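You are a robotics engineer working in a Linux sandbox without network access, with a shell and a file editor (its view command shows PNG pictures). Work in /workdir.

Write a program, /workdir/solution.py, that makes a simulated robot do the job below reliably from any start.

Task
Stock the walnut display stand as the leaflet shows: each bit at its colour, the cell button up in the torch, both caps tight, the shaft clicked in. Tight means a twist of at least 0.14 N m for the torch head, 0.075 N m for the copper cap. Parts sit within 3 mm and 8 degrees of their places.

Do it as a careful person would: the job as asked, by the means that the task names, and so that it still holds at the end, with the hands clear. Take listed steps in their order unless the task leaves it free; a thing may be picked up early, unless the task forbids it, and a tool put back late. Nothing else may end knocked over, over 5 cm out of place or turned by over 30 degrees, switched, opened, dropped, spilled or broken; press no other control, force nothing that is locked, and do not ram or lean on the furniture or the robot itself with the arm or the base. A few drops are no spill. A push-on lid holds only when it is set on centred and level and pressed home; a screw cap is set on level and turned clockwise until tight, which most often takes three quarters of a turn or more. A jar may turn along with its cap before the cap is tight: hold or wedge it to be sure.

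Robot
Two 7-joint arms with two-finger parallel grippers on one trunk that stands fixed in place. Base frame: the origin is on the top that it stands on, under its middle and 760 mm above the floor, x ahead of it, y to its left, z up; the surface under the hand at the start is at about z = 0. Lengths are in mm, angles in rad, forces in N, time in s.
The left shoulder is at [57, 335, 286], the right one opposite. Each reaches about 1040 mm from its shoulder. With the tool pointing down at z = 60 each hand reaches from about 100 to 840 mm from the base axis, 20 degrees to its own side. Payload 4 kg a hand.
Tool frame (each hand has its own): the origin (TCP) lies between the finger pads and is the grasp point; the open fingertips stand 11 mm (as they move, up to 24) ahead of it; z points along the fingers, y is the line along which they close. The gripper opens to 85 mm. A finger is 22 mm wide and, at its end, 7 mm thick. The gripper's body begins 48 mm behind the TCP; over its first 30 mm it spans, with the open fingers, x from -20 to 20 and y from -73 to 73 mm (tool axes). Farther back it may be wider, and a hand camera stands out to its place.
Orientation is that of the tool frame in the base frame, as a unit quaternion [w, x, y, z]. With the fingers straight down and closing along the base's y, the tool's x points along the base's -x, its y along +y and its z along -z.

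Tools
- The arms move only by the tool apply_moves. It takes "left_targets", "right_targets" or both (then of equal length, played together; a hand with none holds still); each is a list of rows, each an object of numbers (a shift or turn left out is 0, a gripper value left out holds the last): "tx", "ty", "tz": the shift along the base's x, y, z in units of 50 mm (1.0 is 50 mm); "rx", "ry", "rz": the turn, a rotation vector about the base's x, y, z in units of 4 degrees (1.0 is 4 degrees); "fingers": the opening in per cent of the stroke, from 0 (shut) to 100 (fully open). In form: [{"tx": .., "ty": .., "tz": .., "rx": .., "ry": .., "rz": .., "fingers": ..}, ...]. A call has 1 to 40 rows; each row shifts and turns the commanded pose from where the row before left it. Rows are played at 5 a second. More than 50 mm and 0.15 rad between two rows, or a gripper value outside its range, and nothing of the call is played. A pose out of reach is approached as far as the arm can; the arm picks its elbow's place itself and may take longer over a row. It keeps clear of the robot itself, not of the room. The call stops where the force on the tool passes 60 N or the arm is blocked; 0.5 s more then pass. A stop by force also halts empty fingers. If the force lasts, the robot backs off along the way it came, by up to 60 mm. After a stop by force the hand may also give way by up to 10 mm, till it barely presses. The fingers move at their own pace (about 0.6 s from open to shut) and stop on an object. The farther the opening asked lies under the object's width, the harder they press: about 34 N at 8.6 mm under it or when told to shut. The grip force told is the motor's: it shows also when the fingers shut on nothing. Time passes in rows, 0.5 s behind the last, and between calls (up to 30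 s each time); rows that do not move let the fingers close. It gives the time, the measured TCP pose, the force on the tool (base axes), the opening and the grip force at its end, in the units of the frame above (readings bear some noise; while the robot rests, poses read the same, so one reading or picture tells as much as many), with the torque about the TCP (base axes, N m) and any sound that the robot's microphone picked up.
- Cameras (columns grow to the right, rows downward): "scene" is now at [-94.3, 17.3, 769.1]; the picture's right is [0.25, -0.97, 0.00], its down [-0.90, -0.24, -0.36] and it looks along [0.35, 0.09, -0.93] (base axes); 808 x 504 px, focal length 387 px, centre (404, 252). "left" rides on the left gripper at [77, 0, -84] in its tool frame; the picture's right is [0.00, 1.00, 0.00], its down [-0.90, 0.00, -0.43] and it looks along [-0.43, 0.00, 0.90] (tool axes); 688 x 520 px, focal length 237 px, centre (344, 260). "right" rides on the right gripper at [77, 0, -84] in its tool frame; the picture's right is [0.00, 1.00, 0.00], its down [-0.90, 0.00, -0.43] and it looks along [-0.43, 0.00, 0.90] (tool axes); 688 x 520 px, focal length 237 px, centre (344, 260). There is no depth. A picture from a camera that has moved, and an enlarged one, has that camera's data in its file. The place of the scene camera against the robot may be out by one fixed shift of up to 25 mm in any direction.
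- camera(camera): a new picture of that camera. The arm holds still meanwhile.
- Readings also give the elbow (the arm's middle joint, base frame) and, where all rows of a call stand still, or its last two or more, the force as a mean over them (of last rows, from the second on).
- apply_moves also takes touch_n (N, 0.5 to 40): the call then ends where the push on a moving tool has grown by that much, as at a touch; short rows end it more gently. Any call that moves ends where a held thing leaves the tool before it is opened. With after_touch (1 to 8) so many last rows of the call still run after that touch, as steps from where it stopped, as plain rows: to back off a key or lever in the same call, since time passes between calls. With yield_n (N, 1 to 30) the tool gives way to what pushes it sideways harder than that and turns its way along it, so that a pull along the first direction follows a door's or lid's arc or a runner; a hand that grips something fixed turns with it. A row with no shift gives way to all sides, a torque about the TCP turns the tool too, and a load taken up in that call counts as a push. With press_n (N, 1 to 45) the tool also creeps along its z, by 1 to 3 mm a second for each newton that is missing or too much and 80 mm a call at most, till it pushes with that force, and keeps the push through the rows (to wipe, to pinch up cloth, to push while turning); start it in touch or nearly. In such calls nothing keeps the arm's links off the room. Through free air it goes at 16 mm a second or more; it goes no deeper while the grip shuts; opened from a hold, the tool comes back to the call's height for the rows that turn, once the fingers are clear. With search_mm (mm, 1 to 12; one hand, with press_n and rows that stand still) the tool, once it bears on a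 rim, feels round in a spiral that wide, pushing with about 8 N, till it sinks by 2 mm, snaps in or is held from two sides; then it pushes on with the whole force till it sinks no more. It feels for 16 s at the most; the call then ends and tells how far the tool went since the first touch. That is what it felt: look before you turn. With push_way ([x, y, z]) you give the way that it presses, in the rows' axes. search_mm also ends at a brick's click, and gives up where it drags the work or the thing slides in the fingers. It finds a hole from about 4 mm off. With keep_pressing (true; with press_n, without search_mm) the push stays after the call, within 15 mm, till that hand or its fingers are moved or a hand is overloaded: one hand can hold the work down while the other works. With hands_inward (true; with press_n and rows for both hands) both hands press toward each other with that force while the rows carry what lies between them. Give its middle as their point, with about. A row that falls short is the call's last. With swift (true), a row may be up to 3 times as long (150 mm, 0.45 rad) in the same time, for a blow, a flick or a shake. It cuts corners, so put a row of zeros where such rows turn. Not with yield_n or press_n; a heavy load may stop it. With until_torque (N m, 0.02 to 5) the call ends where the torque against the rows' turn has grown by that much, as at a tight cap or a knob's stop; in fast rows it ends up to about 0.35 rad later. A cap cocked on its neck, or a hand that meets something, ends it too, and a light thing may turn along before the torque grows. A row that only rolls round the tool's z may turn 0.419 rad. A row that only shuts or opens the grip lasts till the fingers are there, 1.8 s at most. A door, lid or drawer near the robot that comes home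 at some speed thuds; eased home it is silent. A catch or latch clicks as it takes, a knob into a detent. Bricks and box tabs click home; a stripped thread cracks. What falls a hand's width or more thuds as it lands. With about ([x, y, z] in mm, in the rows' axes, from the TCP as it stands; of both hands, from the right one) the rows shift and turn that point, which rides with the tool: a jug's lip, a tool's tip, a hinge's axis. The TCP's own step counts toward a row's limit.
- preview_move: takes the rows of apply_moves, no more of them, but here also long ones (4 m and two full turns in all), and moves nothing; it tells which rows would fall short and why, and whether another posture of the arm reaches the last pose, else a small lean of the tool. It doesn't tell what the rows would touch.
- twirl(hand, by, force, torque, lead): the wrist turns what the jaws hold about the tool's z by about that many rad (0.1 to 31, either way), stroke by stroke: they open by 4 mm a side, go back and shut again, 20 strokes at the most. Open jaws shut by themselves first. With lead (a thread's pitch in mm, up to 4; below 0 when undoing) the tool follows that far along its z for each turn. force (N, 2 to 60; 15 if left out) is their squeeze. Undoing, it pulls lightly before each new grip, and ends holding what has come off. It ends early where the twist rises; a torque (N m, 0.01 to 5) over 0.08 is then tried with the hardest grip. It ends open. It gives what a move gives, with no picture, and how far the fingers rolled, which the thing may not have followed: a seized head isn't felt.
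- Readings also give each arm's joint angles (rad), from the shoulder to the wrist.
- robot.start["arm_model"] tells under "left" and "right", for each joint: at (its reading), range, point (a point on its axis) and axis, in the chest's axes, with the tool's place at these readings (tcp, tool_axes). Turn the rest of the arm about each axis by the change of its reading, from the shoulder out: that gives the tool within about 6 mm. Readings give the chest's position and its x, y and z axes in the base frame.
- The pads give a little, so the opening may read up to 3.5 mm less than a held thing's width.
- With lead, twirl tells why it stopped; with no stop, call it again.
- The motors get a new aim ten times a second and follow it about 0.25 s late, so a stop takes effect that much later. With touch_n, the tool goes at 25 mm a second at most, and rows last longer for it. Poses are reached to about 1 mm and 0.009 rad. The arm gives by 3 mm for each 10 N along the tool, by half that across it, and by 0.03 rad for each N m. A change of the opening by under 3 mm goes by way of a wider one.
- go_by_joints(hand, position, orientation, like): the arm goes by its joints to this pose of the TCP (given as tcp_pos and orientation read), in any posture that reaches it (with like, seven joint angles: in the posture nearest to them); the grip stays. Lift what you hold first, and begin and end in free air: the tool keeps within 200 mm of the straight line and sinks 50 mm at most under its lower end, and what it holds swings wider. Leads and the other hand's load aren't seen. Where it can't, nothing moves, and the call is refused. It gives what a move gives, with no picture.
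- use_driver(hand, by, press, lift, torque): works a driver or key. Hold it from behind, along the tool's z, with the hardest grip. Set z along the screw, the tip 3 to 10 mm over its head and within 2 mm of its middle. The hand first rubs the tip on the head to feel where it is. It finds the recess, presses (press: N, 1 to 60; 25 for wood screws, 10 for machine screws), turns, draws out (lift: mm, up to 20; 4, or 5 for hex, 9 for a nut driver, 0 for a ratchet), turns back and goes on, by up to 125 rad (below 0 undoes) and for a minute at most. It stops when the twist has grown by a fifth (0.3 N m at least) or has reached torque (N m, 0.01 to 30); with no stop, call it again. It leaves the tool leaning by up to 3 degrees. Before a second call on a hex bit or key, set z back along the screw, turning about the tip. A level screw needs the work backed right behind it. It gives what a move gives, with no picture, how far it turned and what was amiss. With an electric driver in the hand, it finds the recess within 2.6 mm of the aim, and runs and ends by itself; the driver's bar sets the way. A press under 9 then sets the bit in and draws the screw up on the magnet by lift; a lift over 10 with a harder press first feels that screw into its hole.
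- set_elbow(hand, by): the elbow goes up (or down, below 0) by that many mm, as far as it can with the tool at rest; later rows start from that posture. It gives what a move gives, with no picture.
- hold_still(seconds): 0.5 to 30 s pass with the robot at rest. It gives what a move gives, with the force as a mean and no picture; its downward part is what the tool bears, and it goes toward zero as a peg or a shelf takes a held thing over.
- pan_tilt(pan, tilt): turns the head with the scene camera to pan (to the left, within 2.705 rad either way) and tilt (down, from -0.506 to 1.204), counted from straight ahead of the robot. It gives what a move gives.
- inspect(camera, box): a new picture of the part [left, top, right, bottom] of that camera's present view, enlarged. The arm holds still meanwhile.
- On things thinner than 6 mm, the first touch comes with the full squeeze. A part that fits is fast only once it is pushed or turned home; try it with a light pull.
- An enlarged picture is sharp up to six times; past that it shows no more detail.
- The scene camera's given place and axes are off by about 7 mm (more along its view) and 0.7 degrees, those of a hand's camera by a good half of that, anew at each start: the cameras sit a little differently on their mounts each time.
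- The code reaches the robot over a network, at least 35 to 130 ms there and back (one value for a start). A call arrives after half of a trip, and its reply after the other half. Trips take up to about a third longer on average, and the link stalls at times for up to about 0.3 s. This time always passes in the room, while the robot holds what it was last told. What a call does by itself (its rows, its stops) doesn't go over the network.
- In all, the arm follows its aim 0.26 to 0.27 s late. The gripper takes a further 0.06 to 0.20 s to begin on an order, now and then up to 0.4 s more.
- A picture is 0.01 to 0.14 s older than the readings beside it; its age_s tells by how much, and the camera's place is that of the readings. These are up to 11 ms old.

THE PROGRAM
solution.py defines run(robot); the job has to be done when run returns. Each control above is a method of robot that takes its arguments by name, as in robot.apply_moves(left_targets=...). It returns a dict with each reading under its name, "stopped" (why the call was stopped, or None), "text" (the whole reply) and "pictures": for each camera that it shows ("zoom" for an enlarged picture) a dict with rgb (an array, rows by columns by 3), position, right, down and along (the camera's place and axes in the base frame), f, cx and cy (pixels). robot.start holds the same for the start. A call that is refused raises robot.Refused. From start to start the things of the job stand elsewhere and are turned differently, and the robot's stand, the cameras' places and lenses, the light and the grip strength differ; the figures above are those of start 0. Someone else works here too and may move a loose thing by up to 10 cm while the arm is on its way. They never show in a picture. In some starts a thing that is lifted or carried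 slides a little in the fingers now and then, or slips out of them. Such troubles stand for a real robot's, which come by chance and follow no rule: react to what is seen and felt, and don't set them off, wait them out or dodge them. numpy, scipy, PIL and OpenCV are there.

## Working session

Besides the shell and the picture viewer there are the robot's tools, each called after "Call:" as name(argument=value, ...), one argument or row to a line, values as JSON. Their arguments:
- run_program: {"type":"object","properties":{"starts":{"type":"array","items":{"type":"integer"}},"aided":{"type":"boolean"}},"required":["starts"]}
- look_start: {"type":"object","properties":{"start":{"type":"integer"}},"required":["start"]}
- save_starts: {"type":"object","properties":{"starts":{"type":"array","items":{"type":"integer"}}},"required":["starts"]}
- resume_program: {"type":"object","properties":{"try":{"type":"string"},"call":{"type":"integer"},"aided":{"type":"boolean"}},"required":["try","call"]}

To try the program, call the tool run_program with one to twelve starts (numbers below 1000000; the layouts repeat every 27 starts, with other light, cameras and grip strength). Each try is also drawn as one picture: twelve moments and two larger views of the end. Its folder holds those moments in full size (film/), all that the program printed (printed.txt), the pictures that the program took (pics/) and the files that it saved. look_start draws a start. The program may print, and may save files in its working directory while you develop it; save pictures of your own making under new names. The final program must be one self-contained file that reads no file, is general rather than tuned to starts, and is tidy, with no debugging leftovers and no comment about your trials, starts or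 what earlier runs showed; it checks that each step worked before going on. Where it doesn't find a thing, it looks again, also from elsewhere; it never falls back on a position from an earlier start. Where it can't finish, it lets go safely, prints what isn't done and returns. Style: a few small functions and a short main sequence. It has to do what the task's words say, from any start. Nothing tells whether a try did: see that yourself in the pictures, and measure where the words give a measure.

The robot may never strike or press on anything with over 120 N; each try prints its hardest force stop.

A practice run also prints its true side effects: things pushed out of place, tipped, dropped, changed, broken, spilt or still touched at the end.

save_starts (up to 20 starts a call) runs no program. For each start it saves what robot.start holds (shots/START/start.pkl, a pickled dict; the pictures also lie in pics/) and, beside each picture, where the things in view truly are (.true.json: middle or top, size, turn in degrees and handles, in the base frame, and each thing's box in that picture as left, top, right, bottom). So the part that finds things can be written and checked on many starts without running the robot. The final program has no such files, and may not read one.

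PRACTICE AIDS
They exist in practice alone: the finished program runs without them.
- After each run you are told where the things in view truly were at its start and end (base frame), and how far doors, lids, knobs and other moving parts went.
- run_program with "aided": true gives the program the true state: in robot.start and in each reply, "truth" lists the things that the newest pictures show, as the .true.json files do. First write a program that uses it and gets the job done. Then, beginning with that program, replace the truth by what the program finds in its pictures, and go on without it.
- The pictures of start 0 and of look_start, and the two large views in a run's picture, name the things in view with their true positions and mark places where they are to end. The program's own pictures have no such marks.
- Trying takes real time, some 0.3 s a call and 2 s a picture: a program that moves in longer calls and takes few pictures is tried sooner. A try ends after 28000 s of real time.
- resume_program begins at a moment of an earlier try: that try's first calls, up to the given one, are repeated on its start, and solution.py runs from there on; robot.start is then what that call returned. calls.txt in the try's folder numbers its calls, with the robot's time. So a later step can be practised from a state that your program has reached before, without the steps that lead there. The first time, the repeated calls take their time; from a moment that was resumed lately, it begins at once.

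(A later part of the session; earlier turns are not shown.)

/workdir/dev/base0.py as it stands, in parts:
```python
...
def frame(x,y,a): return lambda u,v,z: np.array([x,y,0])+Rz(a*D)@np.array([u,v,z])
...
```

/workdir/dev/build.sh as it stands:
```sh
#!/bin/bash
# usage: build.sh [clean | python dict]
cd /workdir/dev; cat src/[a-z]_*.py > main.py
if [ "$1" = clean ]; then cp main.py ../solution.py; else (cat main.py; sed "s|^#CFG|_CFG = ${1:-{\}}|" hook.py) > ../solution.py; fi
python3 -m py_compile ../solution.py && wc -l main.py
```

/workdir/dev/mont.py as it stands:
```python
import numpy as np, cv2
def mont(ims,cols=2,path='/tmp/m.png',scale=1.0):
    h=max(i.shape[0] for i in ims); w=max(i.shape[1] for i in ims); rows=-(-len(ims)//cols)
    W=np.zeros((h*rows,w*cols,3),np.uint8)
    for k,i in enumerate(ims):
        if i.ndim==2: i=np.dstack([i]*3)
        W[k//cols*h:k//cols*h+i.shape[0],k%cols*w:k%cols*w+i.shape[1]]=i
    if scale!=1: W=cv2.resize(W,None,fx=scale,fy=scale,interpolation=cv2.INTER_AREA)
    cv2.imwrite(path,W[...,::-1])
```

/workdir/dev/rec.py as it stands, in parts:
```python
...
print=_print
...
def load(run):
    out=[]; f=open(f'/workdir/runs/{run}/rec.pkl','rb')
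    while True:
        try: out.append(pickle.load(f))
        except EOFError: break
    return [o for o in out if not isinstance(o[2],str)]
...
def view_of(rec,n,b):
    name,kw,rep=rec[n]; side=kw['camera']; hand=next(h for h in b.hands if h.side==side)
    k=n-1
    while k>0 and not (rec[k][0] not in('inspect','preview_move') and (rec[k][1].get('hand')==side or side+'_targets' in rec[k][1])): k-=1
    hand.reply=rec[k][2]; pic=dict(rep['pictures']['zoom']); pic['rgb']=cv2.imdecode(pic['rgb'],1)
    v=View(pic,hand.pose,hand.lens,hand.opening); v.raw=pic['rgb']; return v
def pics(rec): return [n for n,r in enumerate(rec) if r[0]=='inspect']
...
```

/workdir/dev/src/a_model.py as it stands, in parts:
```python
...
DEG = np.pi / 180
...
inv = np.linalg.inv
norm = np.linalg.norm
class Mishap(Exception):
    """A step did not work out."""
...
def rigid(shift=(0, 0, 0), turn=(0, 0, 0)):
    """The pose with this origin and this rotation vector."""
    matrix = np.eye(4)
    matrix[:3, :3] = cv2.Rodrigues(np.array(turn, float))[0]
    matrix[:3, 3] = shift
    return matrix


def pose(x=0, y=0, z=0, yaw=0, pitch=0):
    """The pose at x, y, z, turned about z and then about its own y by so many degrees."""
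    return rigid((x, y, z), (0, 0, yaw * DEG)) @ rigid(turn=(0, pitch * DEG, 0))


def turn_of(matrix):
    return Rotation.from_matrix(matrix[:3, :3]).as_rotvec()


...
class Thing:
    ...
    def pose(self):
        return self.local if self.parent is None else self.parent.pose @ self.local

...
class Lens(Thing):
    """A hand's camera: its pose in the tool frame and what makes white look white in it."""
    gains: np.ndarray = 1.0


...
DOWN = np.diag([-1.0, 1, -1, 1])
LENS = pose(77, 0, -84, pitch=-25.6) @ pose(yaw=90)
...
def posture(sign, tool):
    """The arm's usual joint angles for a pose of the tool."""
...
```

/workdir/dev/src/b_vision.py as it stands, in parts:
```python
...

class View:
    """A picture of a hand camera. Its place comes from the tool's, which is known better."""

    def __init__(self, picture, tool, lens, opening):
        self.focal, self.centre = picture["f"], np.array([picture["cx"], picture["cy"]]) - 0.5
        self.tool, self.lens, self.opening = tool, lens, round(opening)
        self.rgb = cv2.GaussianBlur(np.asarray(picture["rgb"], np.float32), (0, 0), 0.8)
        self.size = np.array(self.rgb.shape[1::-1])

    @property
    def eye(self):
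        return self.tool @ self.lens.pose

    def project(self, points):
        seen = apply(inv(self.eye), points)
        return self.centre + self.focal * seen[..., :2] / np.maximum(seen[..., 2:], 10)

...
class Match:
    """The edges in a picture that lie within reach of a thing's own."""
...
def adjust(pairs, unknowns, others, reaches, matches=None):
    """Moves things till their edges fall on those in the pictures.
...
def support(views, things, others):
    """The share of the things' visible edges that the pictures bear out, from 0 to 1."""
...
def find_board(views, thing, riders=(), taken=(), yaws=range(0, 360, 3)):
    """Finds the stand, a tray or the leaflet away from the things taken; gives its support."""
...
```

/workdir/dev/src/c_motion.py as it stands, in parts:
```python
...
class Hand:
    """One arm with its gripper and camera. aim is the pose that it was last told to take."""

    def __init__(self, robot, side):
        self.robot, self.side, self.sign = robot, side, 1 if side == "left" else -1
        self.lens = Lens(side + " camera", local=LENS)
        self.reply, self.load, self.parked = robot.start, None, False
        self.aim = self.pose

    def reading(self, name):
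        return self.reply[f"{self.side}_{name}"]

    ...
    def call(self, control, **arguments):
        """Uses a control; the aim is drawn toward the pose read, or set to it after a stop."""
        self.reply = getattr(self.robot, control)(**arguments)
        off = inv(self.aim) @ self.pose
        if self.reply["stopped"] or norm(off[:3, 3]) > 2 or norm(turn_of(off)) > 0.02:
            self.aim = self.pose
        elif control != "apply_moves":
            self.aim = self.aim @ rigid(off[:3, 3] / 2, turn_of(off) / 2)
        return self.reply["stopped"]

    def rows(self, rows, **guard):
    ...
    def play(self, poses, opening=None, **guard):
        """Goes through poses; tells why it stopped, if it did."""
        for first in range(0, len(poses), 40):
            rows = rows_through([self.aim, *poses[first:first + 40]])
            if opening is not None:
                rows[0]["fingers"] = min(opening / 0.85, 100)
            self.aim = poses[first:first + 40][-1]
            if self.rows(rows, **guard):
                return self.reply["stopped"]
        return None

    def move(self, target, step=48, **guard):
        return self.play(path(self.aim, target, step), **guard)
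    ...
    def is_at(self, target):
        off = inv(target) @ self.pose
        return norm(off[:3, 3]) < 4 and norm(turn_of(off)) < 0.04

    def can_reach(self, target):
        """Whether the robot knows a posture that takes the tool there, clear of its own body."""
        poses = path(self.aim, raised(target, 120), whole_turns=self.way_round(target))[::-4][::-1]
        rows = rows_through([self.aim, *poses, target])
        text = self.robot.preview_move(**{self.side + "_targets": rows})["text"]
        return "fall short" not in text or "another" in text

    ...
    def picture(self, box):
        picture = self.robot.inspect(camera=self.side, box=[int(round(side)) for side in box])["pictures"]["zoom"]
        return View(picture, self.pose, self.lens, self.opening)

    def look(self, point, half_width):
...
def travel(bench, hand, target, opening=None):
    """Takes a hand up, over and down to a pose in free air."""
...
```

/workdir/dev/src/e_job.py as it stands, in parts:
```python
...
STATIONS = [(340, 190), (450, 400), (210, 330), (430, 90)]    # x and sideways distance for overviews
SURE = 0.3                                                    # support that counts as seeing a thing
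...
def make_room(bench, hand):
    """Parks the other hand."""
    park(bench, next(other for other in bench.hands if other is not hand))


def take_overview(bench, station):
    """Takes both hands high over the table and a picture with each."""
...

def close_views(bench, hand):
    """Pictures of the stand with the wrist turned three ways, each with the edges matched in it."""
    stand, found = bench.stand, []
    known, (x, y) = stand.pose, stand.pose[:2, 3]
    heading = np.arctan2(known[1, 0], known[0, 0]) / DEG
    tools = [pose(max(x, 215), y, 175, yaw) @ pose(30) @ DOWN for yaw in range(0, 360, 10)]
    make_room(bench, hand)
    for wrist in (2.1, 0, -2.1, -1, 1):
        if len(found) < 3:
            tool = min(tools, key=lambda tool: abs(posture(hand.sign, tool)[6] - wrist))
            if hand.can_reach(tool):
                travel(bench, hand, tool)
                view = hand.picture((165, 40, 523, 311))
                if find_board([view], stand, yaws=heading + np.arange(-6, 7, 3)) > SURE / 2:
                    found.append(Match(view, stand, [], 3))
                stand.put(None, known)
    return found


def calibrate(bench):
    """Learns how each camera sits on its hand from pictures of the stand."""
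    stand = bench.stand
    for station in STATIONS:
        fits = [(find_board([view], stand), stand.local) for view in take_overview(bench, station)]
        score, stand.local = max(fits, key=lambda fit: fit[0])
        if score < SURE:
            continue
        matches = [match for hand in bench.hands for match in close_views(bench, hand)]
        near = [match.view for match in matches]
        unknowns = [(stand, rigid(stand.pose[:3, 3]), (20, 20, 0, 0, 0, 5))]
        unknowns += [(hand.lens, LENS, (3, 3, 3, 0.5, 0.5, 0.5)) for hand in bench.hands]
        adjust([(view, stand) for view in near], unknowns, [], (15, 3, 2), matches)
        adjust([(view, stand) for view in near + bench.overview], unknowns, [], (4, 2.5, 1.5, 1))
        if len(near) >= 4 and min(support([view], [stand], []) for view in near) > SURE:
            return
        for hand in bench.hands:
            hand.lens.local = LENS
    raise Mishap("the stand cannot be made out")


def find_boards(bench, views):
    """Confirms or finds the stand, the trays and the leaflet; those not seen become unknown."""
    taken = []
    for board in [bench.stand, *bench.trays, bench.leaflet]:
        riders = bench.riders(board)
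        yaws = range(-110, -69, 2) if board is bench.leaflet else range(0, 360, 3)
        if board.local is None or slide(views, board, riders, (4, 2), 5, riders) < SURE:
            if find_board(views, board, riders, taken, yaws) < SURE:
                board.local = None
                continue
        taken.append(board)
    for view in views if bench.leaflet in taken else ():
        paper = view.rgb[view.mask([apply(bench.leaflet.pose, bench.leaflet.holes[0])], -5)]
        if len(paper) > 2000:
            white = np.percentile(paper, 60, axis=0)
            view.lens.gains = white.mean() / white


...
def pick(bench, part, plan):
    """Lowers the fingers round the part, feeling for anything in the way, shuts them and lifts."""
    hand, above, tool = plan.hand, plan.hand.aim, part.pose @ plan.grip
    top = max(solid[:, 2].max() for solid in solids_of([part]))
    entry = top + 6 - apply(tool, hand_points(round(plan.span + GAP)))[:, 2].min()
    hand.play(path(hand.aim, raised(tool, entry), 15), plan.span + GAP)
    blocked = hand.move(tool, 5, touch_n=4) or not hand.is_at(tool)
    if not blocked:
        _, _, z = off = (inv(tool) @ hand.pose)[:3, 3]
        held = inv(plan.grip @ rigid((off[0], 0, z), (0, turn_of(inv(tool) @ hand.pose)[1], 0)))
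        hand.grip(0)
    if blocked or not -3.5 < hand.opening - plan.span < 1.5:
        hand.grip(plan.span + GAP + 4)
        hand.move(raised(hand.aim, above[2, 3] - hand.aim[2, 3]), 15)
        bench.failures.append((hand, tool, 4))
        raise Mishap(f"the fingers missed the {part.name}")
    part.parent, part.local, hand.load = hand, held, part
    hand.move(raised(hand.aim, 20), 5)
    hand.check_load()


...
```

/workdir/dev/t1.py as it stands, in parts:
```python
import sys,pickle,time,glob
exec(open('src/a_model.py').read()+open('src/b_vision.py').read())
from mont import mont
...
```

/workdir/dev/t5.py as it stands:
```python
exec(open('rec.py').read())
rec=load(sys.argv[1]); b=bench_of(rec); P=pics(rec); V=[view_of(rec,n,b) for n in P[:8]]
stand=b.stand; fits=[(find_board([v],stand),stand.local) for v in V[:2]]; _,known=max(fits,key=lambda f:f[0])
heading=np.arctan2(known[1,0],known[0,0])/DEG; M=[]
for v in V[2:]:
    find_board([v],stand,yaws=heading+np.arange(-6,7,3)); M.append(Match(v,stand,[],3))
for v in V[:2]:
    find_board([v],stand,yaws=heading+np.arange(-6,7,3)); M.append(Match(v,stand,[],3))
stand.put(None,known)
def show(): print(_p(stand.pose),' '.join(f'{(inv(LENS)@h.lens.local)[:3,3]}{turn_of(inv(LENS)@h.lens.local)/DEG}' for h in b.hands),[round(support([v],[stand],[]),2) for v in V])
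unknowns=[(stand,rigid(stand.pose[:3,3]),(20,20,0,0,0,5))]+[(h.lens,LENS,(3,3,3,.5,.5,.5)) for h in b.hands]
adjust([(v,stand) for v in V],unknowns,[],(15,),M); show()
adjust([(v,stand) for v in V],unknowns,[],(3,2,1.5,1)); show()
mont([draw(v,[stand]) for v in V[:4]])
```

```bash
cd /workdir
python3 - <<'E'
def sub(p,old,new):
    p='/workdir/dev/src/'+p; s=open(p).read(); assert s.count(old)==1,(p,old,s.count(old)); open(p,'w').write(s.replace(old,new))
sub('a_model.py','''    """A hand's camera: its pose in the tool frame and what makes white look white in it."""
    gains: np.ndarray = 1.0
''','''    """A hand's camera, with its true pose in the tool frame.

    The pose that comes with a picture is steady but biased; the tool's reading is true but noisy.
    """
    gains: np.ndarray = 1.0                      # what makes white look white
    biases: list = field(default_factory=list)
    unbias: np.ndarray = None

    def compare(self, reported, tool):
        eye = tool @ LENS
        self.biases.append([*(reported - eye)[:3, 3], *turn_of(reported @ inv(eye))])
        self.unbias = rigid(*-np.mean(self.biases, axis=0).reshape(2, 3))

    def tool_at(self, reported):
        eye = self.unbias @ reported
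        eye[:3, 3] = reported[:3, 3] + self.unbias[:3, 3]
        return eye @ inv(LENS)
''')
sub('b_vision.py','''class View:
    """A picture of a hand camera. Its place comes from the tool's, which is known better."""

    def __init__(self, picture, tool, lens, opening):
        self.focal, self.centre = picture["f"], np.array([picture["cx"], picture["cy"]]) - 0.5
        self.tool, self.lens, self.opening = tool, lens, round(opening)
        self.rgb = cv2.GaussianBlur(np.asarray(picture["rgb"], np.float32), (0, 0), 0.8)
        self.size = np.array(self.rgb.shape[1::-1])
''','''def reported_pose(picture):
    axes = np.c_[picture["right"], picture["down"], picture["along"]]
    return rigid(picture["position"], Rotation.from_matrix(axes).as_rotvec())


class View:
    """A picture of a hand's camera."""

    def __init__(self, picture, lens, opening):
        self.focal, self.centre = picture["f"], np.array([picture["cx"], picture["cy"]]) - 0.5
        self.reported, self.lens, self.opening = reported_pose(picture), lens, round(opening)
        self.rgb = cv2.GaussianBlur(np.asarray(picture["rgb"], np.float32), (0, 0), 0.8)
        self.size = np.array(self.rgb.shape[1::-1])

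    @property
    def tool(self):
        return self.lens.tool_at(self.reported)
''')
sub('c_motion.py','''    """One arm with its gripper and camera. aim is the pose that it was last told to take."""
''','''    """One arm with its gripper and camera. aim is the pose from which its next rows start."""
''')
sub('c_motion.py','''        self.aim = self.pose

    def reading''','''        self.aim = self.pose
        self.lens.compare(reported_pose(robot.start["pictures"][side]), self.pose)

    def reading''')
sub('c_motion.py','''        """Uses a control; the aim is drawn toward the pose read, or set to it after a stop."""
        self.reply = getattr(self.robot, control)(**arguments)
        off = inv(self.aim) @ self.pose
        if self.reply["stopped"] or norm(off[:3, 3]) > 2 or norm(turn_of(off)) > 0.02:
            self.aim = self.pose
        elif control != "apply_moves":
            self.aim = self.aim @ rigid(off[:3, 3] / 2, turn_of(off) / 2)
        return self.reply["stopped"]
''','''        """Uses a control. The longer the way, the more the pose read counts against the aim."""
        before = self.pose
        self.reply = getattr(self.robot, control)(**arguments)
        gone, off = inv(before) @ self.pose, inv(self.aim) @ self.pose
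        way = norm(gone[:3, 3]) + 200 * norm(turn_of(gone))
        trust = 1 if self.reply["stopped"] or norm(off[:3, 3]) > 2 else way / (way + 30)
        self.aim = self.aim @ rigid(off[:3, 3] * trust, turn_of(off) * trust)
        return self.reply["stopped"]
''')
sub('c_motion.py','''        return View(picture, self.pose, self.lens, self.opening)
''','''        self.lens.compare(reported_pose(picture), self.pose)
        view = View(picture, self.lens, self.opening)
        self.aim = view.tool
        return view
''')
sub('c_motion.py','''        return norm(off[:3, 3]) < 4 and''','''        return norm(off[:3, 3]) < 6 and''')
sub('d_plan.py','''            return None
        ends =''','''            return None
        make_room(bench, plan.hand)
        ends =''')
p='/workdir/dev/src/e_job.py'; s=open(p).read()
old=s[s.index("def close_views"):s.index("def find_boards")]
new='''def close_views(bench, hand):
    """Pictures of the stand from three places, with the wrist turned three ways."""
    x, y = bench.stand.pose[:2, 3]
    make_room(bench, hand)
    views = []
    for wrist, aside in ((2.1, -40), (0, 0), (-2.1, 40), (-1, 0), (1, 40)):
        tools = [pose(max(x, 215), y + aside * hand.sign, 175, yaw) @ pose(30) @ DOWN for yaw in range(0, 360, 10)]
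        tool = min(tools, key=lambda tool: abs(posture(hand.sign, tool)[6] - wrist))
        if len(views) < 3 and hand.can_reach(tool):
            travel(bench, hand, tool)
            views.append(hand.picture((165, 40, 523, 311)))
    return views


def calibrate(bench):
    """Learns how each camera sits on its hand from pictures of the stand."""
    stand = bench.stand
    for station in STATIONS:
        fits = [(find_board([view], stand), stand.local) for view in take_overview(bench, station)]
        score, stand.local = max(fits, key=lambda fit: fit[0])
        if score < SURE:
            continue
        rough, matches = stand.pose, []
        yaws = np.arctan2(rough[1, 0], rough[0, 0]) / DEG + np.arange(-6, 7, 3)
        for view in bench.overview + [view for hand in bench.hands for view in close_views(bench, hand)]:
            if find_board([view], stand, yaws=yaws) > SURE / 2 and norm((stand.pose - rough)[:3, 3]) < 25:
                matches.append(Match(view, stand, [], 3))
        stand.local = rough
        views = [match.view for match in matches]
        unknowns = [(stand, rigid(rough[:3, 3]), (20, 20, 0, 0, 0, 5))]
        unknowns += [(hand.lens, LENS, (3, 3, 3, 0.5, 0.5, 0.5)) for hand in bench.hands]
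        if len(views) >= 6:
            adjust([(view, stand) for view in views], unknowns, [], (15, 3, 2, 1.5, 1), matches)
            if min(support([view], [stand], []) for view in views) > SURE:
                return
        for hand in bench.hands:
            hand.lens.local = LENS
    raise Mishap("the stand cannot be made out")


'''
open(p,'w').write(s.replace(old,new))
sub('e_job.py','''        _, _, z = off = (inv(tool) @ hand.pose)[:3, 3]
        held = inv(plan.grip @ rigid((off[0], 0, z), (0, turn_of(inv(tool) @ hand.pose)[1], 0)))
''','''        off = inv(tool) @ hand.aim
        held = inv(plan.grip @ rigid(off[:3, 3] * [1, 0, 1], turn_of(off) * [0, 1, 0]))
''')
p='/workdir/dev/rec.py'; s=open(p).read()
s=s.replace("v=View(pic,hand.pose,hand.lens,hand.opening)","hand.lens.compare(reported_pose(pic),hand.pose); v=View(pic,hand.lens,hand.opening)")
open(p,'w').write(s)
E
dev/build.sh "{'until':4}"; cd dev; python3 t5.py 011_start0
```

```text
1320 main.py
(248.3,16.9,0.0 y-92.9 t0.0) [-0.92 -0.06  1.67][-0.13 -0.45  0.07] [-3.77  3.06  0.57][-0.09 -0.36 -0.22] [np.float64(0.58), np.float64(0.63), np.float64(0.65), np.float64(0.68), np.float64(0.67), np.float64(0.71), np.float64(0.72), np.float64(0.75)]
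(248.3,17.0,0.0 y-92.8 t0.0) [-0.97 -0.19  1.8 ][-0.16 -0.43  0.04] [-3.93  3.23  0.6 ][-0.05 -0.31 -0.25] [np.float64(0.59), np.float64(0.63), np.float64(0.67), np.float64(0.67), np.float64(0.67), np.float64(0.72), np.float64(0.72), np.float64(0.75)]
```

```bash
cd /workdir && sed -i "s/_log('PRINT', \*a); _print(f\"{_S\['clock'\]:.0f}s\", \*a)/_log('PRINT', *a); _print(f\"{_S['clock']:.0f}s\", *a); _S['bad'] = _S.get('bad', 0) + 1\n    if _S['bad'] >= _CFG.get('maxbad', 99): raise RuntimeError('too many mishaps')/" dev/hook.py && dev/build.sh "{'until':9,'maxbad':4}"
```

```text
1320 main.py
```

Call:
run_program(
  starts=[0],
)

```text
start 0: the program ran to its end; ended at 248 s after 137 calls; force stops 0; side effects: none; picture: runs/012_start0/film.png
truly, at the start (base frame, mm): walnut display stand middle [248.0, 17.0, 16.0], turned -93.0 degrees; torch barrel middle [329.0, -155.0, 41.0], turned -90.0 degrees; driver handle middle [313.0, 297.0, 44.0], turned -80.0 degrees; copper capsule middle [247.0, -290.0, 26.0], turned 109.0 degrees; pocket pen middle [315.0, -227.0, 65.0], turned -90.0 degrees; mini pry bar middle [335.0, -255.0, 55.0], turned -90.0 degrees; purple cell middle [477.0, -236.0, 33.0], turned 121.0 degrees; bit rail middle [198.0, 244.0, 27.0], turned -80.0 degrees; long red bit middle [238.0, 251.0, 30.0], turned -80.0 degrees; long orange bit middle [283.0, 217.0, 30.0], turned -80.0 degrees; long yellow bit middle [268.0, 299.0, 30.0], turned -80.0 degrees; long green bit middle [231.0, 293.0, 30.0], turned -80.0 degrees; long blue bit middle [275.0, 258.0, 30.0], turned -80.0 degrees; long white bit middle [245.0, 210.0, 30.0], turned -80.0 degrees; brass compass middle [217.0, -171.0, 28.0], turned -90.0 degrees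; brass token middle [215.0, -242.0, 23.0], turned -90.0 degrees
truly, at the end (base frame, mm): walnut display stand middle [248.0, 17.0, 16.0], turned -93.0 degrees; torch barrel middle [282.0, 117.0, 46.0], turned -93.0 degrees; driver handle middle [279.0, 65.0, 49.0], turned -153.0 degrees; copper capsule middle [276.0, 15.0, 36.0], turned 87.0 degrees; pocket pen middle [315.0, -228.0, 65.0], turned -90.0 degrees; mini pry bar middle [335.0, -256.0, 55.0], turned -90.0 degrees; purple cell middle [477.0, -236.0, 33.0], turned 121.0 degrees; bit rail middle [198.0, 244.0, 27.0], turned -80.0 degrees; long red bit middle [238.0, 251.0, 30.0], turned -80.0 degrees; long orange bit middle [283.0, 216.0, 30.0], turned -80.0 degrees; long yellow bit middle [268.0, 299.0, 30.0], turned -80.0 degrees; long green bit middle [231.0, 293.0, 30.0], turned -80.0 degrees; long blue bit middle [276.0, 258.0, 30.0], turned -80.0 degrees; long white bit middle [245.0, 210.0, 30.0], turned -80.0 degrees; brass compass middle [217.0, -172.0, 28.0], turned -90.0 degrees; brass token middle [215.0, -242.0, 23.0], turned -90.0 degrees
160s copper capsule: the fingers missed the copper capsule
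205s cell: the cell is not where it was
230s cell: the cell is not where it was
248s cell: the cell is not where it was
"solution.py", line 1404, in run
    for part in bench.parts[:_CFG['until']]: stock(bench, part)
                                             ~~~~~^^^^^^^^^^^^^
  File "solution.py", line 1358, in g
    try: r = f(*a, **k)
             ~^^^^^^^^^
  File "solution.py", line 1304, in stock
    print(f"{part.name}: {mishap}")
    ~~~~~^^^^^^^^^^^^^^^^^^^^^^^^^^
  File "solution.py", line 1390, in print
    if _S['bad'] >= _CFG.get('maxbad', 99): raise RuntimeError('too many mishaps')
                                            ^^^^^^^^^^^^^^^^^^^^^^^^^^^^^^^^^^^^^^
RuntimeError: too many mishaps
```

```bash
cd /workdir && sed -n '28,175p' runs/012_start0/log.txt | cut -c1-230 | sed 's/the force on the tool changed by as much as was asked.*/TOUCH/'
```

```text
[ 28   49.8] support ['stand'] 0.73 0.0s
[ 28   49.8] support ['stand'] 0.71 0.0s
[ 28   49.8] support ['stand'] 0.74 0.0s
[ 28   49.8] support ['stand'] 0.74 0.0s
[ 28   49.8] support ['stand'] 0.75 0.0s
[ 28   49.8] calibrate (248.2,16.8,0.0 y-92.9 t0.0) [-0.71 -0.04  1.78][-0.11 -0.5   0.07] [-3.96  3.1   0.63][-0.08 -0.32 -0.18] 6.5s
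[ 29   59.9]    l apply 27  [341.5, 192.4, 390.9] F [-0.8, -0.6, 0.4] o 85.0 j7 2.7 
[ 30   61.6]    r apply 1  [289.1, -520.4, 365.7] F [-0.6, -0.5, -1.0] o 85.2 j7 0.6 
[ 31   70.5]    r go_by 0  [289.2, -520.0, 366.6] F [0.7, -0.5, 0.1] o 85.2 j7 0.9 
[ 32   75.1]    r apply 19  [341.0, -189.0, 388.5] F [-0.2, 0.6, -0.1] o 85.2 j7 2.3 
[ 34   75.1] slide stand 0.58 (248.2,16.6,0.0 y-92.9 t0.0) 0.1s
[ 34   75.1] find_board beige tray 0.55 (273.3,-205.5,0.0 y-89.9 t0.0) 1.8s
[ 34   75.1] find_board grey tray 0.52 (259.3,255.2,0.0 y-80.0 t0.0) 1.4s
[ 34   75.1] find_board leaflet 0.70 (380.1,50.2,0.0 y-89.9 t0.0) 0.4s
[ 34   75.1] search torch barrel beige tray (-50.0,56.0,5.0 y-0.0 t0.0) 0.1s
[ 34   75.1] search driver handle grey tray (-32.0,60.0,5.0 y-0.0 t0.0) 0.0s
[ 35   75.1] fit_loose copper capsule [0.4  0.74] (247.4,-289.0,0.0 y6.5 t0.0) 0.7s
[ 35   75.1] search copper capsule None (247.4,-289.0,0.0 y6.5 t0.0) 1.3s
[ 36   75.1] fit_loose cell [0.32 0.52] (474.2,-235.4,0.0 y-5.9 t0.0) 0.4s
[ 36   75.1] search cell None (474.2,-235.4,0.0 y-5.9 t0.0) 0.9s
[ 36   75.1] ===== torch barrel
[ 36   75.1] best_plan torch barrel right pick(329.2,-155.3,62.0 y30.1 t0.0) put(281.3,117.1,67.0 y27.1 t0.0) span 24.0 0.3s
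[ 37   82.8]    l apply 1  [341.1, 192.4, 431.3] F [0.0, -0.1, -0.4] o 85.0 j7 2.7 
[ 38   88.1]    l go_by 0  [341.5, 192.2, 431.1] F [-0.1, 0.2, 0.4] o 85.0 j7 2.4 
[ 39   92.6]    l apply 19  [288.0, 518.6, 332.3] F [0.1, 0.1, -0.7] o 85.0 j7 1.0 
[ 42   95.0]    r apply 6  [327.2, -154.2, 131.8] F [-0.4, 0.7, -0.5] o 53.4 j7 2.3 
[ 43   95.0] slide beige tray 0.69 (273.0,-205.4,0.0 y-89.9 t0.0) 0.2s
[ 43   95.0] support ['torch barrel'] 0.62 0.0s
[ 44   96.4]    r apply 2  [329.7, -155.4, 105.5] F [-0.6, 0.5, 0.2] o 33.4 j7 2.2 
[ 45   98.9]    r apply 9 {'touch_n': 4} [329.7, -157.0, 62.6] F [0.0, 0.5, 0.3] o 33.4 j7 2.1 
[ 46  100.0]    r apply 1  [329.7, -157.0, 62.9] F [-0.3, 1.8, 0.2] o 23.8 j7 2.1 
[ 47  101.5]    r apply 4  [329.5, -157.1, 83.4] F [0.3, 0.1, -0.2] o 23.8 j7 2.1 
[ 48  104.8]    r apply 9  [283.2, 115.4, 118.6] F [-0.7, -0.3, -0.4] o 23.8 j7 1.9 
[ 49  104.8] slide stand 0.64 (247.9,16.7,0.0 y-92.7 t0.0) 0.1s
[ 50  106.9]    r apply 2  [279.2, 118.7, 94.5] F [-0.6, -0.4, -0.2] o 23.8 j7 1.9 
[ 51  108.5]    r apply 12 {'touch_n': 6} [279.5, 118.5, 89.7] F [0.6, 0.5, -0.2] o 23.8 j7 1.9 stopped in row 5 (right hand): TOUCH
[ 52  109.4]    r apply 1  [280.1, 119.6, 90.9] F [0.0, -0.3, -1.0] o 23.8 j7 1.9 
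[ 53  115.1]    r apply 3 {'press_n': 10, 'search_mm': 3} [281.2, 116.9, 67.7] F [-1.2, -0.2, 1.2] o 23.8 j7 1.8 the right tool went since the first touch: [0.9, -3.1, -21.9] | stopped in row 3 (right hand): it sank and bears agai
[ 53  115.1] insert torch barrel True off [ 0.56 -0.28  0.34] depth 22 0.0s
[ 54  116.2]    r apply 1  [281.2, 117.0, 67.6] F [0.2, 0.0, 0.0] o 33.2 j7 1.8 
[ 55  117.8]    r apply 5  [280.8, 116.9, 138.2] F [-0.4, -0.4, 1.0] o 33.2 j7 1.9 
[ 56  117.8] support ['torch barrel'] 0.23 0.0s
[ 56  117.8] ===== driver handle
[ 56  117.8] best_plan driver handle left pick(315.8,299.7,60.2 y40.0 t15.0) put(281.6,63.2,65.2 y-32.7 t15.0) span 21.0 0.4s
[ 57  123.8]    r apply 23  [289.9, -517.1, 329.2] F [0.2, -0.1, -0.8] o 33.2 j7 1.2 
[ 60  127.7]    l apply 14  [314.6, 299.0, 131.3] F [0.7, 0.5, 0.1] o 50.3 j7 1.6 
[ 61  127.7] slide grey tray 0.56 (260.3,255.5,0.0 y-80.1 t0.0) 0.3s
[ 61  127.7] support ['driver handle'] 0.63 0.0s
[ 62  129.2]    l apply 2  [317.2, 300.2, 113.1] F [0.2, 0.2, 0.1] o 30.1 j7 1.6 
[ 63  132.0]    l apply 11 {'touch_n': 4} [318.0, 299.6, 60.0] F [-0.3, 0.6, -0.3] o 30.1 j7 1.5 
[ 64  133.3]    l apply 1  [317.8, 299.7, 60.0] F [0.5, 0.2, 0.3] o 20.9 j7 1.5 
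[ 65  134.8]    l apply 4  [318.8, 300.6, 79.7] F [-0.4, -0.3, -1.2] o 20.9 j7 1.5 
[ 66  136.1]    l apply 3  [317.9, 299.5, 207.0] F [0.8, -0.5, -0.4] o 20.9 j7 1.7 
[ 67  138.5]    l go_by 0  [318.3, 299.5, 206.8] F [0.5, -0.7, -1.3] o 20.9 j7 2.2 
[ 68  141.4]    l apply 11  [281.4, 61.8, 116.9] F [-0.2, 0.1, -0.3] o 20.9 j7 2.2 
[ 69  141.4] slide stand 0.65 (249.0,16.4,0.0 y-92.8 t0.0) 0.1s
[ 70  142.7]    l apply 2  [282.9, 64.6, 90.1] F [1.0, -0.2, -1.0] o 20.9 j7 2.2 
[ 71  146.1]    l apply 12 {'touch_n': 6} [283.1, 61.7, 64.7] F [0.2, -0.7, 1.0] o 20.9 j7 2.2 stopped in row 12 (left hand): TOUCH
[ 71  146.1] insert driver handle True off [ 0.04 -0.87 -0.36] depth 22 0.0s
[ 72  147.2]    l apply 1  [283.0, 61.6, 64.6] F [-0.8, -0.3, -0.7] o 29.9 j7 2.2 
[ 73  148.8]    l apply 5  [283.2, 61.2, 135.9] F [-0.3, 0.2, 0.7] o 29.9 j7 2.3 
[ 74  148.8] support ['driver handle'] 0.72 0.0s
[ 74  148.8] ===== copper capsule
[ 74  148.8] best_plan copper capsule left pick(247.4,-289.0,53.3 y6.5 t0.0) put(276.9,15.0,63.3 y87.2 t0.0) span 17.0 0.3s
[ 77  152.3]    l apply 9  [247.0, -288.2, 122.4] F [0.3, 1.5, -0.3] o 46.1 j7 1.5 
[ 78  152.3] slide copper capsule 0.44 (245.8,-289.2,0.0 y14.2 t0.0) 0.0s
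[ 78  152.3] support ['copper capsule'] 0.44 0.0s
[ 79  153.8]    l apply 3  [245.3, -289.5, 80.7] F [-0.6, -0.2, 0.4] o 26.0 j7 1.3 
[ 80  155.6]    l apply 6 {'touch_n': 4} [246.7, -289.0, 53.8] F [-0.5, 0.0, -0.1] o 26.0 j7 1.3 
[ 81  156.9]    l apply 1  [246.7, -289.2, 54.3] F [0.0, 0.6, 0.2] o 19.8 j7 1.3 
[ 82  158.5]    l apply 1  [246.7, -289.2, 54.3] F [0.4, -0.2, -0.5] o 29.6 j7 1.3 
[ 83  160.2]    l apply 5  [246.4, -289.0, 122.8] F [0.6, 0.8, 0.1] o 29.6 j7 1.3 
[ 83  160.2] PRINT copper capsule: the fingers missed the copper capsule
[ 83  160.2] best_plan copper capsule left pick(245.8,-289.2,53.3 y74.2 t0.0) put(276.9,15.0,63.3 y87.2 t0.0) span 17.0 0.3s
[ 86  163.6]    l apply 10  [246.4, -288.0, 124.3] F [0.6, 1.2, -0.3] o 45.9 j7 0.4 
[ 87  163.6] slide copper capsule 0.56 (247.1,-289.6,0.0 y-9.3 t0.0) 0.1s
[ 87  163.6] support ['copper capsule'] 0.56 0.0s
[ 87  163.6] best_plan copper capsule left pick(247.1,-289.6,53.3 y110.7 t0.0) put(276.9,15.0,63.3 y87.2 t0.0) span 17.0 0.3s
[ 90  166.5]    l apply 7  [247.1, -290.9, 125.3] F [-0.3, -0.4, 0.0] o 45.9 j7 -0.2 
[ 91  166.5] slide copper capsule 0.66 (246.3,-289.0,0.0 y-9.7 t0.0) 0.1s
[ 91  166.5] support ['copper capsule'] 0.66 0.0s
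[ 92  168.1]    l apply 3  [246.3, -290.1, 80.0] F [-0.5, 0.2, -0.1] o 25.4 j7 -0.2 
[ 93  169.9]    l apply 6 {'touch_n': 4} [246.3, -288.0, 54.0] F [0.9, 0.5, 0.2] o 25.4 j7 -0.2 
[ 94  171.0]    l apply 1  [246.4, -288.0, 54.1] F [-0.2, -0.4, 0.0] o 17.3 j7 -0.2 
[ 95  172.5]    l apply 4  [246.8, -288.6, 74.2] F [-0.9, 0.0, -0.8] o 17.3 j7 -0.2 
[ 96  175.4]    l apply 10  [279.9, 13.9, 114.2] F [-0.8, -0.7, -0.8] o 17.3 j7 0.3 
[ 97  175.4] slide stand 0.71 (248.1,17.4,0.0 y-92.9 t0.0) 0.1s
[ 98  176.7]    l apply 2  [276.2, 17.6, 89.3] F [0.3, -0.3, -0.4] o 17.3 j7 0.3 
[ 99  179.9]    l apply 12 {'touch_n': 6} [275.3, 16.9, 64.2] F [3.5, 0.6, -1.0] o 17.3 j7 0.2 stopped in row 12 (left hand): TOUCH
[ 99  179.9] insert copper capsule True off [-0.81  0.4   0.56] depth 22 0.0s
[100  181.0]    l apply 1  [273.4, 17.1, 65.2] F [-0.1, 0.4, -0.9] o 26.6 j7 0.2 
[101  182.7]    l apply 5  [274.0, 16.6, 134.7] F [0.5, 0.9, 0.6] o 26.6 j7 0.3 
[102  182.7] support ['copper capsule'] 0.55 0.0s
[102  182.7] ===== cell
[102  182.7] best_plan cell right pick(474.2,-235.4,71.3 y-50.9 t0.0) put(281.2,117.9,107.3 y-2.9 t0.0) span 18.0 0.9s
[103  187.7]    l apply 12  [287.2, 520.3, 332.6] F [0.2, 0.9, 0.1] o 26.6 j7 1.2 
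[106  188.9]    r apply 1  [289.6, -517.2, 370.1] F [-0.2, 1.1, -1.1] o 33.2 j7 1.2 
[107  193.6]    r go_by 0  [289.4, -517.1, 369.2] F [-0.1, -0.2, -1.1] o 33.2 j7 0.9 
[108  197.4]    r apply 15  [473.9, -232.0, 141.8] F [-1.0, -0.4, 0.2] o 47.2 j7 1.3 
[109  197.4] slide cell 0.40 (475.0,-233.2,0.0 y-43.3 t0.0) 0.1s
[109  197.4] support ['cell'] 0.40 0.0s
[109  197.4] best_plan cell right pick(478.4,-236.4,73.3 y-43.3 t15.0) put(285.9,117.7,109.3 y-2.9 t15.0) span 18.0 0.8s
[112  200.2]    r apply 4  [473.8, -234.8, 311.5] F [0.6, -0.8, -0.5] o 47.2 j7 1.5 
[113  202.5]    r go_by 0  [473.5, -234.5, 311.1] F [-0.6, -0.4, 0.1] o 47.2 j7 1.8 
[114  204.6]    r apply 6  [479.9, -233.8, 142.7] F [-0.7, 0.0, -0.3] o 47.2 j7 2.0 
[115  204.6] slide cell 0.26 (475.3,-233.9,0.0 y-19.8 t0.0) 0.1s
[115  204.6] PRINT cell: the cell is not where it was
[116  207.4]    r apply 9  [338.6, -192.8, 390.6] F [-0.1, -1.0, 0.5] o 85.2 j7 2.6 
[117  209.1]    l apply 1  [286.7, 521.0, 371.7] F [-0.1, 0.4, 0.5] o 26.6 j7 1.2 
[118  214.9]    l go_by 0  [287.4, 520.7, 371.2] F [0.7, 0.0, 0.3] o 26.6 j7 1.0 
[119  219.6]    l apply 19  [339.3, 190.4, 388.8] F [0.3, -0.6, -0.2] o 84.6 j7 2.4 
[121  219.6] slide stand 0.55 (248.3,16.9,0.0 y-92.9 t0.0) 0.2s
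[121  219.6] slide beige tray 0.56 (273.4,-206.2,0.0 y-90.3 t0.0) 0.2s
[121  219.6] slide grey tray 0.50 (259.8,255.4,0.0 y-80.0 t0.0) 0.2s
[121  219.6] slide leaflet 0.70 (380.2,50.4,0.0 y-90.0 t0.0) 0.0s
[122  219.6] fit_loose cell [0.38 0.52] (474.0,-235.2,0.0 y18.2 t0.0) 0.4s
[122  219.6] search cell None (474.0,-235.2,0.0 y18.2 t0.0) 0.6s
[122  219.6] best_plan cell right pick(477.6,-238.3,73.3 y-41.8 t15.0) put(286.0,118.3,109.3 y12.1 t15.0) span 18.0 0.9s
[123  226.9]    l apply 19  [290.7, 519.2, 329.2] F [0.4, -0.2, -0.2] o 84.6 j7 1.0 
[126  229.9]    r apply 10  [478.1, -237.7, 143.3] F [0.4, -1.0, -1.1] o 47.2 j7 2.0 
[127  229.9] slide cell 0.27 (474.9,-234.3,0.0 y2.4 t0.0) 0.1s
[127  229.9] PRINT cell: the cell is not where it was
[128  232.7]    r apply 9  [339.8, -191.1, 391.2] F [0.0, 0.7, 0.0] o 85.3 j7 2.6 
[129  237.3]    l apply 19  [339.8, 189.7, 390.5] F [-0.1, 0.0, -0.2] o 84.6 j7 2.4 
[131  237.3] slide stand 0.49 (248.3,16.8,0.0 y-92.9 t0.0) 0.1s
[131  237.3] slide beige tray 0.57 (273.4,-206.2,0.0 y-90.3 t0.0) 0.2s
[131  237.3] slide grey tray 0.50 (260.0,255.4,0.0 y-80.0 t0.0) 0.2s
[131  237.3] slide leaflet 0.66 (380.2,50.3,0.0 y-90.0 t0.0) 0.0s
[132  237.3] fit_loose cell [0.34 0.53] (474.3,-235.0,0.0 y9.2 t0.0) 0.4s
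[132  237.3] search cell None (474.3,-235.0,0.0 y9.2 t0.0) 0.6s
[132  237.3] best_plan cell right pick(478.1,-237.8,73.3 y-35.8 t15.0) put(286.0,118.3,109.3 y12.1 t15.0) span 18.0 0.8s
[133  244.6]    l apply 19  [289.4, 521.3, 329.8] F [0.0, 1.1, 0.8] o 84.6 j7 1.0 
[136  248.2]    r apply 9  [480.9, -236.9, 145.6] F [0.9, -0.1, -0.1] o 47.1 j7 2.1 
[137  248.2] slide cell 0.23 (475.0,-234.3,0.0 y-10.0 t0.0) 0.0s
[137  248.2] PRINT cell: the cell is not where it was
[137  248.2] Traceback (most recent call last):
  File "solution.py", line 1297, in stock
    carry(bench, part)
    ~~~~~^^^^^^^^^^^^^
  File "solution.py", line 1242, in carry
    plan = approach(bench, part)
  File "solution.py", line 1172, in approach
    raise Mishap(f"the {carrier.name} is not where it was")
<run_path>.Mishap: the cell is not where it was

During handling of the above exception, another exception occurred:

Traceback (most recent call last):
```

```bash
cd /workdir/dev; cat > a.py <<'E'
exec(open('rec.py').read())
def P_(rep,side):
    w,*xyz=rep[side+'_orientation']; return rigid(rep[side+'_tcp_pos'],Rotation.from_quat([*xyz,w]).as_rotvec())
rec=load(sys.argv[1]); out=[]
for side in('right','left'):
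    cmd=None
    for n,(name,kw,rep) in enumerate(rec[:int(sys.argv[2])]):
        if name=='go_by_joints' and kw['hand']==side: cmd=np.array(kw['position']); print(n,side,'gbj',rep[side+'_tcp_pos']-cmd)
        elif name=='apply_moves' and side+'_targets' in kw:
            rows=np.array([[r.get(k,0)*50 for k in('tx','ty','tz')] for r in kw[side+'_targets']])
            if rep['stopped'] or cmd is None: cmd=None; continue
            cmd=cmd+rows.sum(0); print(n,side,len(rows),'last',rows[-1],'err',rep[side+'_tcp_pos']-cmd, 'T' if 'touch_n' in kw else '')
E
python3 a.py 012_start0 103
```

```text
2 right gbj [-0.1  0.1 -0.4]
9 right 8 last [ -8.35  33.08 -26.83] err [-0.58 -0.3  -0.45] 
12 right 15 last [-2.19 -5.28  0.01] err [-0.75 -1.09 -0.23] 
15 right 14 last [-1.44  0.39 -0.03] err [0.08 0.11 0.94] 
17 right 12 last [  5.81 -43.41  12.83] err [-0.03  0.28 -2.17] 
30 right 1 last [ 0.  0. 40.] err [-0.73 -0.22 -3.47] 
31 right gbj [-0.21  0.18  0.33]
32 right 19 last [ 2.66 17.38  1.25] err [ 0.99  1.01 -1.48] 
42 right 6 last [  0.     0.   -22.95] err [-0.76  2.14 -1.65] 
44 right 2 last [  0.83  -0.44 -13.19] err [ 0.08  1.83 -1.58] 
45 right 9 last [-0.04  0.01 -4.82] err [ 0.42  0.18 -1.05] T
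46 right 1 last [0 0 0] err [ 0.42  0.18 -0.75] 
47 right 4 last [0. 0. 5.] err [ 0.22  0.08 -0.25] 
48 right 9 last [  0.    -0.   -48.01] err [ 2.17 -1.09 -1.62] 
50 right 2 last [ -1.1    1.02 -12.44] err [ 0.37  0.17 -0.84] 
4 left gbj [0.2 0.7 0.1]
7 left 19 last [-2.65 17.33 -3.17] err [ 0.13 -0.02 -0.25] 
19 left 21 last [ -0.79 -25.95  -7.36] err [ 1.76 -3.47 -1.14] 
22 left 1 last [ 0.  0. 40.] err [ 1.66 -1.77 -2.84] 
23 left gbj [ 0.1 -0.3 -0.3]
24 left 15 last [-2.33  5.44 -2.49] err [ 0.02 -0.79 -0.41] 
27 left 15 last [-1.19 -0.52  0.02] err [ 0.21 -1.55 -0.8 ] 
29 left 27 last [4.36 5.38 7.98] err [2.02 0.98 0.03] 
37 left 1 last [ 0.  0. 40.] err [1.62 0.98 0.43] 
38 left gbj [ 0.33 -0.23 -0.1 ]
39 left 19 last [-2.69 17.24 -5.33] err [-1.98 -1.41  2.3 ] 
60 left 14 last [  1.98 -15.64 -14.44] err [-3.17 -2.07  3.43] 
62 left 2 last [ 1.    0.35 -8.76] err [-2.56 -1.58  2.75] 
63 left 11 last [-0.01 -0.01 -4.84] err [-1.66 -2.06  2.91] T
64 left 1 last [0 0 0] err [-1.86 -1.96  2.91] 
65 left 4 last [0. 0. 5.] err [-0.86 -1.06  2.61] 
66 left 3 last [ 0.    0.   41.96] err [-1.76 -2.16  4.04] 
67 left gbj [ 0.36 -0.11  0.03]
68 left 11 last [  0.     0.   -24.37] err [-0.51 -1.16 -0.16] 
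70 left 2 last [  0.62   0.42 -12.84] err [-0.25  0.8  -1.27] 
```

```bash
cd /workdir && cat > solution.py <<'E'
import numpy as np, pickle
def run(robot):
    out=[]
    for side,s in(('right',-1),('left',1)):
        robot.go_by_joints(hand=side,position=[340,230*s,400],orientation=[0,0,1,0],like=[-0.4,0.3,-0.7,1.6,0.2,1.4,2.5])
    def go(tag,rows,**k):
        r=robot.apply_moves(left_targets=rows,right_targets=rows,**k)
        out.append((tag,rows,{k:v for k,v in r.items() if k!='pictures'}))
    for tag,n,rows,k in [('tiny',14,[{'tz':.1/50}],{}),('2',14,[{'tz':2/50}],{}),('10',14,[{'tz':.2}],{}),('45',14,[{'tz':.9}],{}),
        ('10x2.5',10,[{'tz':.05}]*10,{}),('zero',4,[{'tz':0}]*3,{}),('3x10',10,[{'tz':.2}]*3,{}),('roll',10,[{'rz':2}],{}),('45+z',10,[{'tz':.9},{'tz':0},{'tz':0}],{}),
        ('45+tiny',10,[{'tz':.9},{'tz':.002},{'tz':.002},{'tz':.002}],{})]:
        for i in range(n): go(tag,[{a:b*(-1)**(i+1) for a,b in r.items()} for r in rows],**k)
    for i in range(8):
        go('long',[{'tx':.7*(-1)**i,'tz':.3*(-1)**(i+1)}]*4); go('after',[{'tz':.002*(-1)**i}])
    pickle.dump(out,open('noise.pkl','wb'))
E
```

```text
(no output)
```

Call:
run_program(
  starts=[0],
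)

```text
start 0: the program ran to its end; ended at 157 s after 128 calls; force stops 0; side effects: none; picture: runs/013_start0/film.png
truly, at the start (base frame, mm): walnut display stand middle [248.0, 17.0, 16.0], turned -93.0 degrees; torch barrel middle [329.0, -155.0, 41.0], turned -90.0 degrees; driver handle middle [313.0, 297.0, 44.0], turned -80.0 degrees; copper capsule middle [247.0, -290.0, 26.0], turned 109.0 degrees; pocket pen middle [315.0, -227.0, 65.0], turned -90.0 degrees; mini pry bar middle [335.0, -255.0, 55.0], turned -90.0 degrees; purple cell middle [477.0, -236.0, 33.0], turned 121.0 degrees; bit rail middle [198.0, 244.0, 27.0], turned -80.0 degrees; long red bit middle [238.0, 251.0, 30.0], turned -80.0 degrees; long orange bit middle [283.0, 217.0, 30.0], turned -80.0 degrees; long yellow bit middle [268.0, 299.0, 30.0], turned -80.0 degrees; long green bit middle [231.0, 293.0, 30.0], turned -80.0 degrees; long blue bit middle [275.0, 258.0, 30.0], turned -80.0 degrees; long white bit middle [245.0, 210.0, 30.0], turned -80.0 degrees; brass compass middle [217.0, -171.0, 28.0], turned -90.0 degrees; brass token middle [215.0, -242.0, 23.0], turned -90.0 degrees
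truly, at the end (base frame, mm): walnut display stand middle [248.0, 17.0, 16.0], turned -93.0 degrees; torch barrel middle [329.0, -155.0, 41.0], turned -90.0 degrees; driver handle middle [313.0, 297.0, 44.0], turned -80.0 degrees; copper capsule middle [247.0, -290.0, 26.0], turned 109.0 degrees; pocket pen middle [315.0, -227.0, 65.0], turned -90.0 degrees; mini pry bar middle [335.0, -255.0, 55.0], turned -90.0 degrees; purple cell middle [477.0, -236.0, 33.0], turned 121.0 degrees; bit rail middle [198.0, 244.0, 27.0], turned -80.0 degrees; long red bit middle [238.0, 251.0, 30.0], turned -80.0 degrees; long orange bit middle [283.0, 217.0, 30.0], turned -80.0 degrees; long yellow bit middle [268.0, 299.0, 30.0], turned -80.0 degrees; long green bit middle [231.0, 293.0, 30.0], turned -80.0 degrees; long blue bit middle [275.0, 258.0, 30.0], turned -80.0 degrees; long white bit middle [245.0, 210.0, 30.0], turned -80.0 degrees; brass compass middle [217.0, -171.0, 28.0], turned -90.0 degrees; brass token middle [215.0, -242.0, 23.0], turned -90.0 degrees
```

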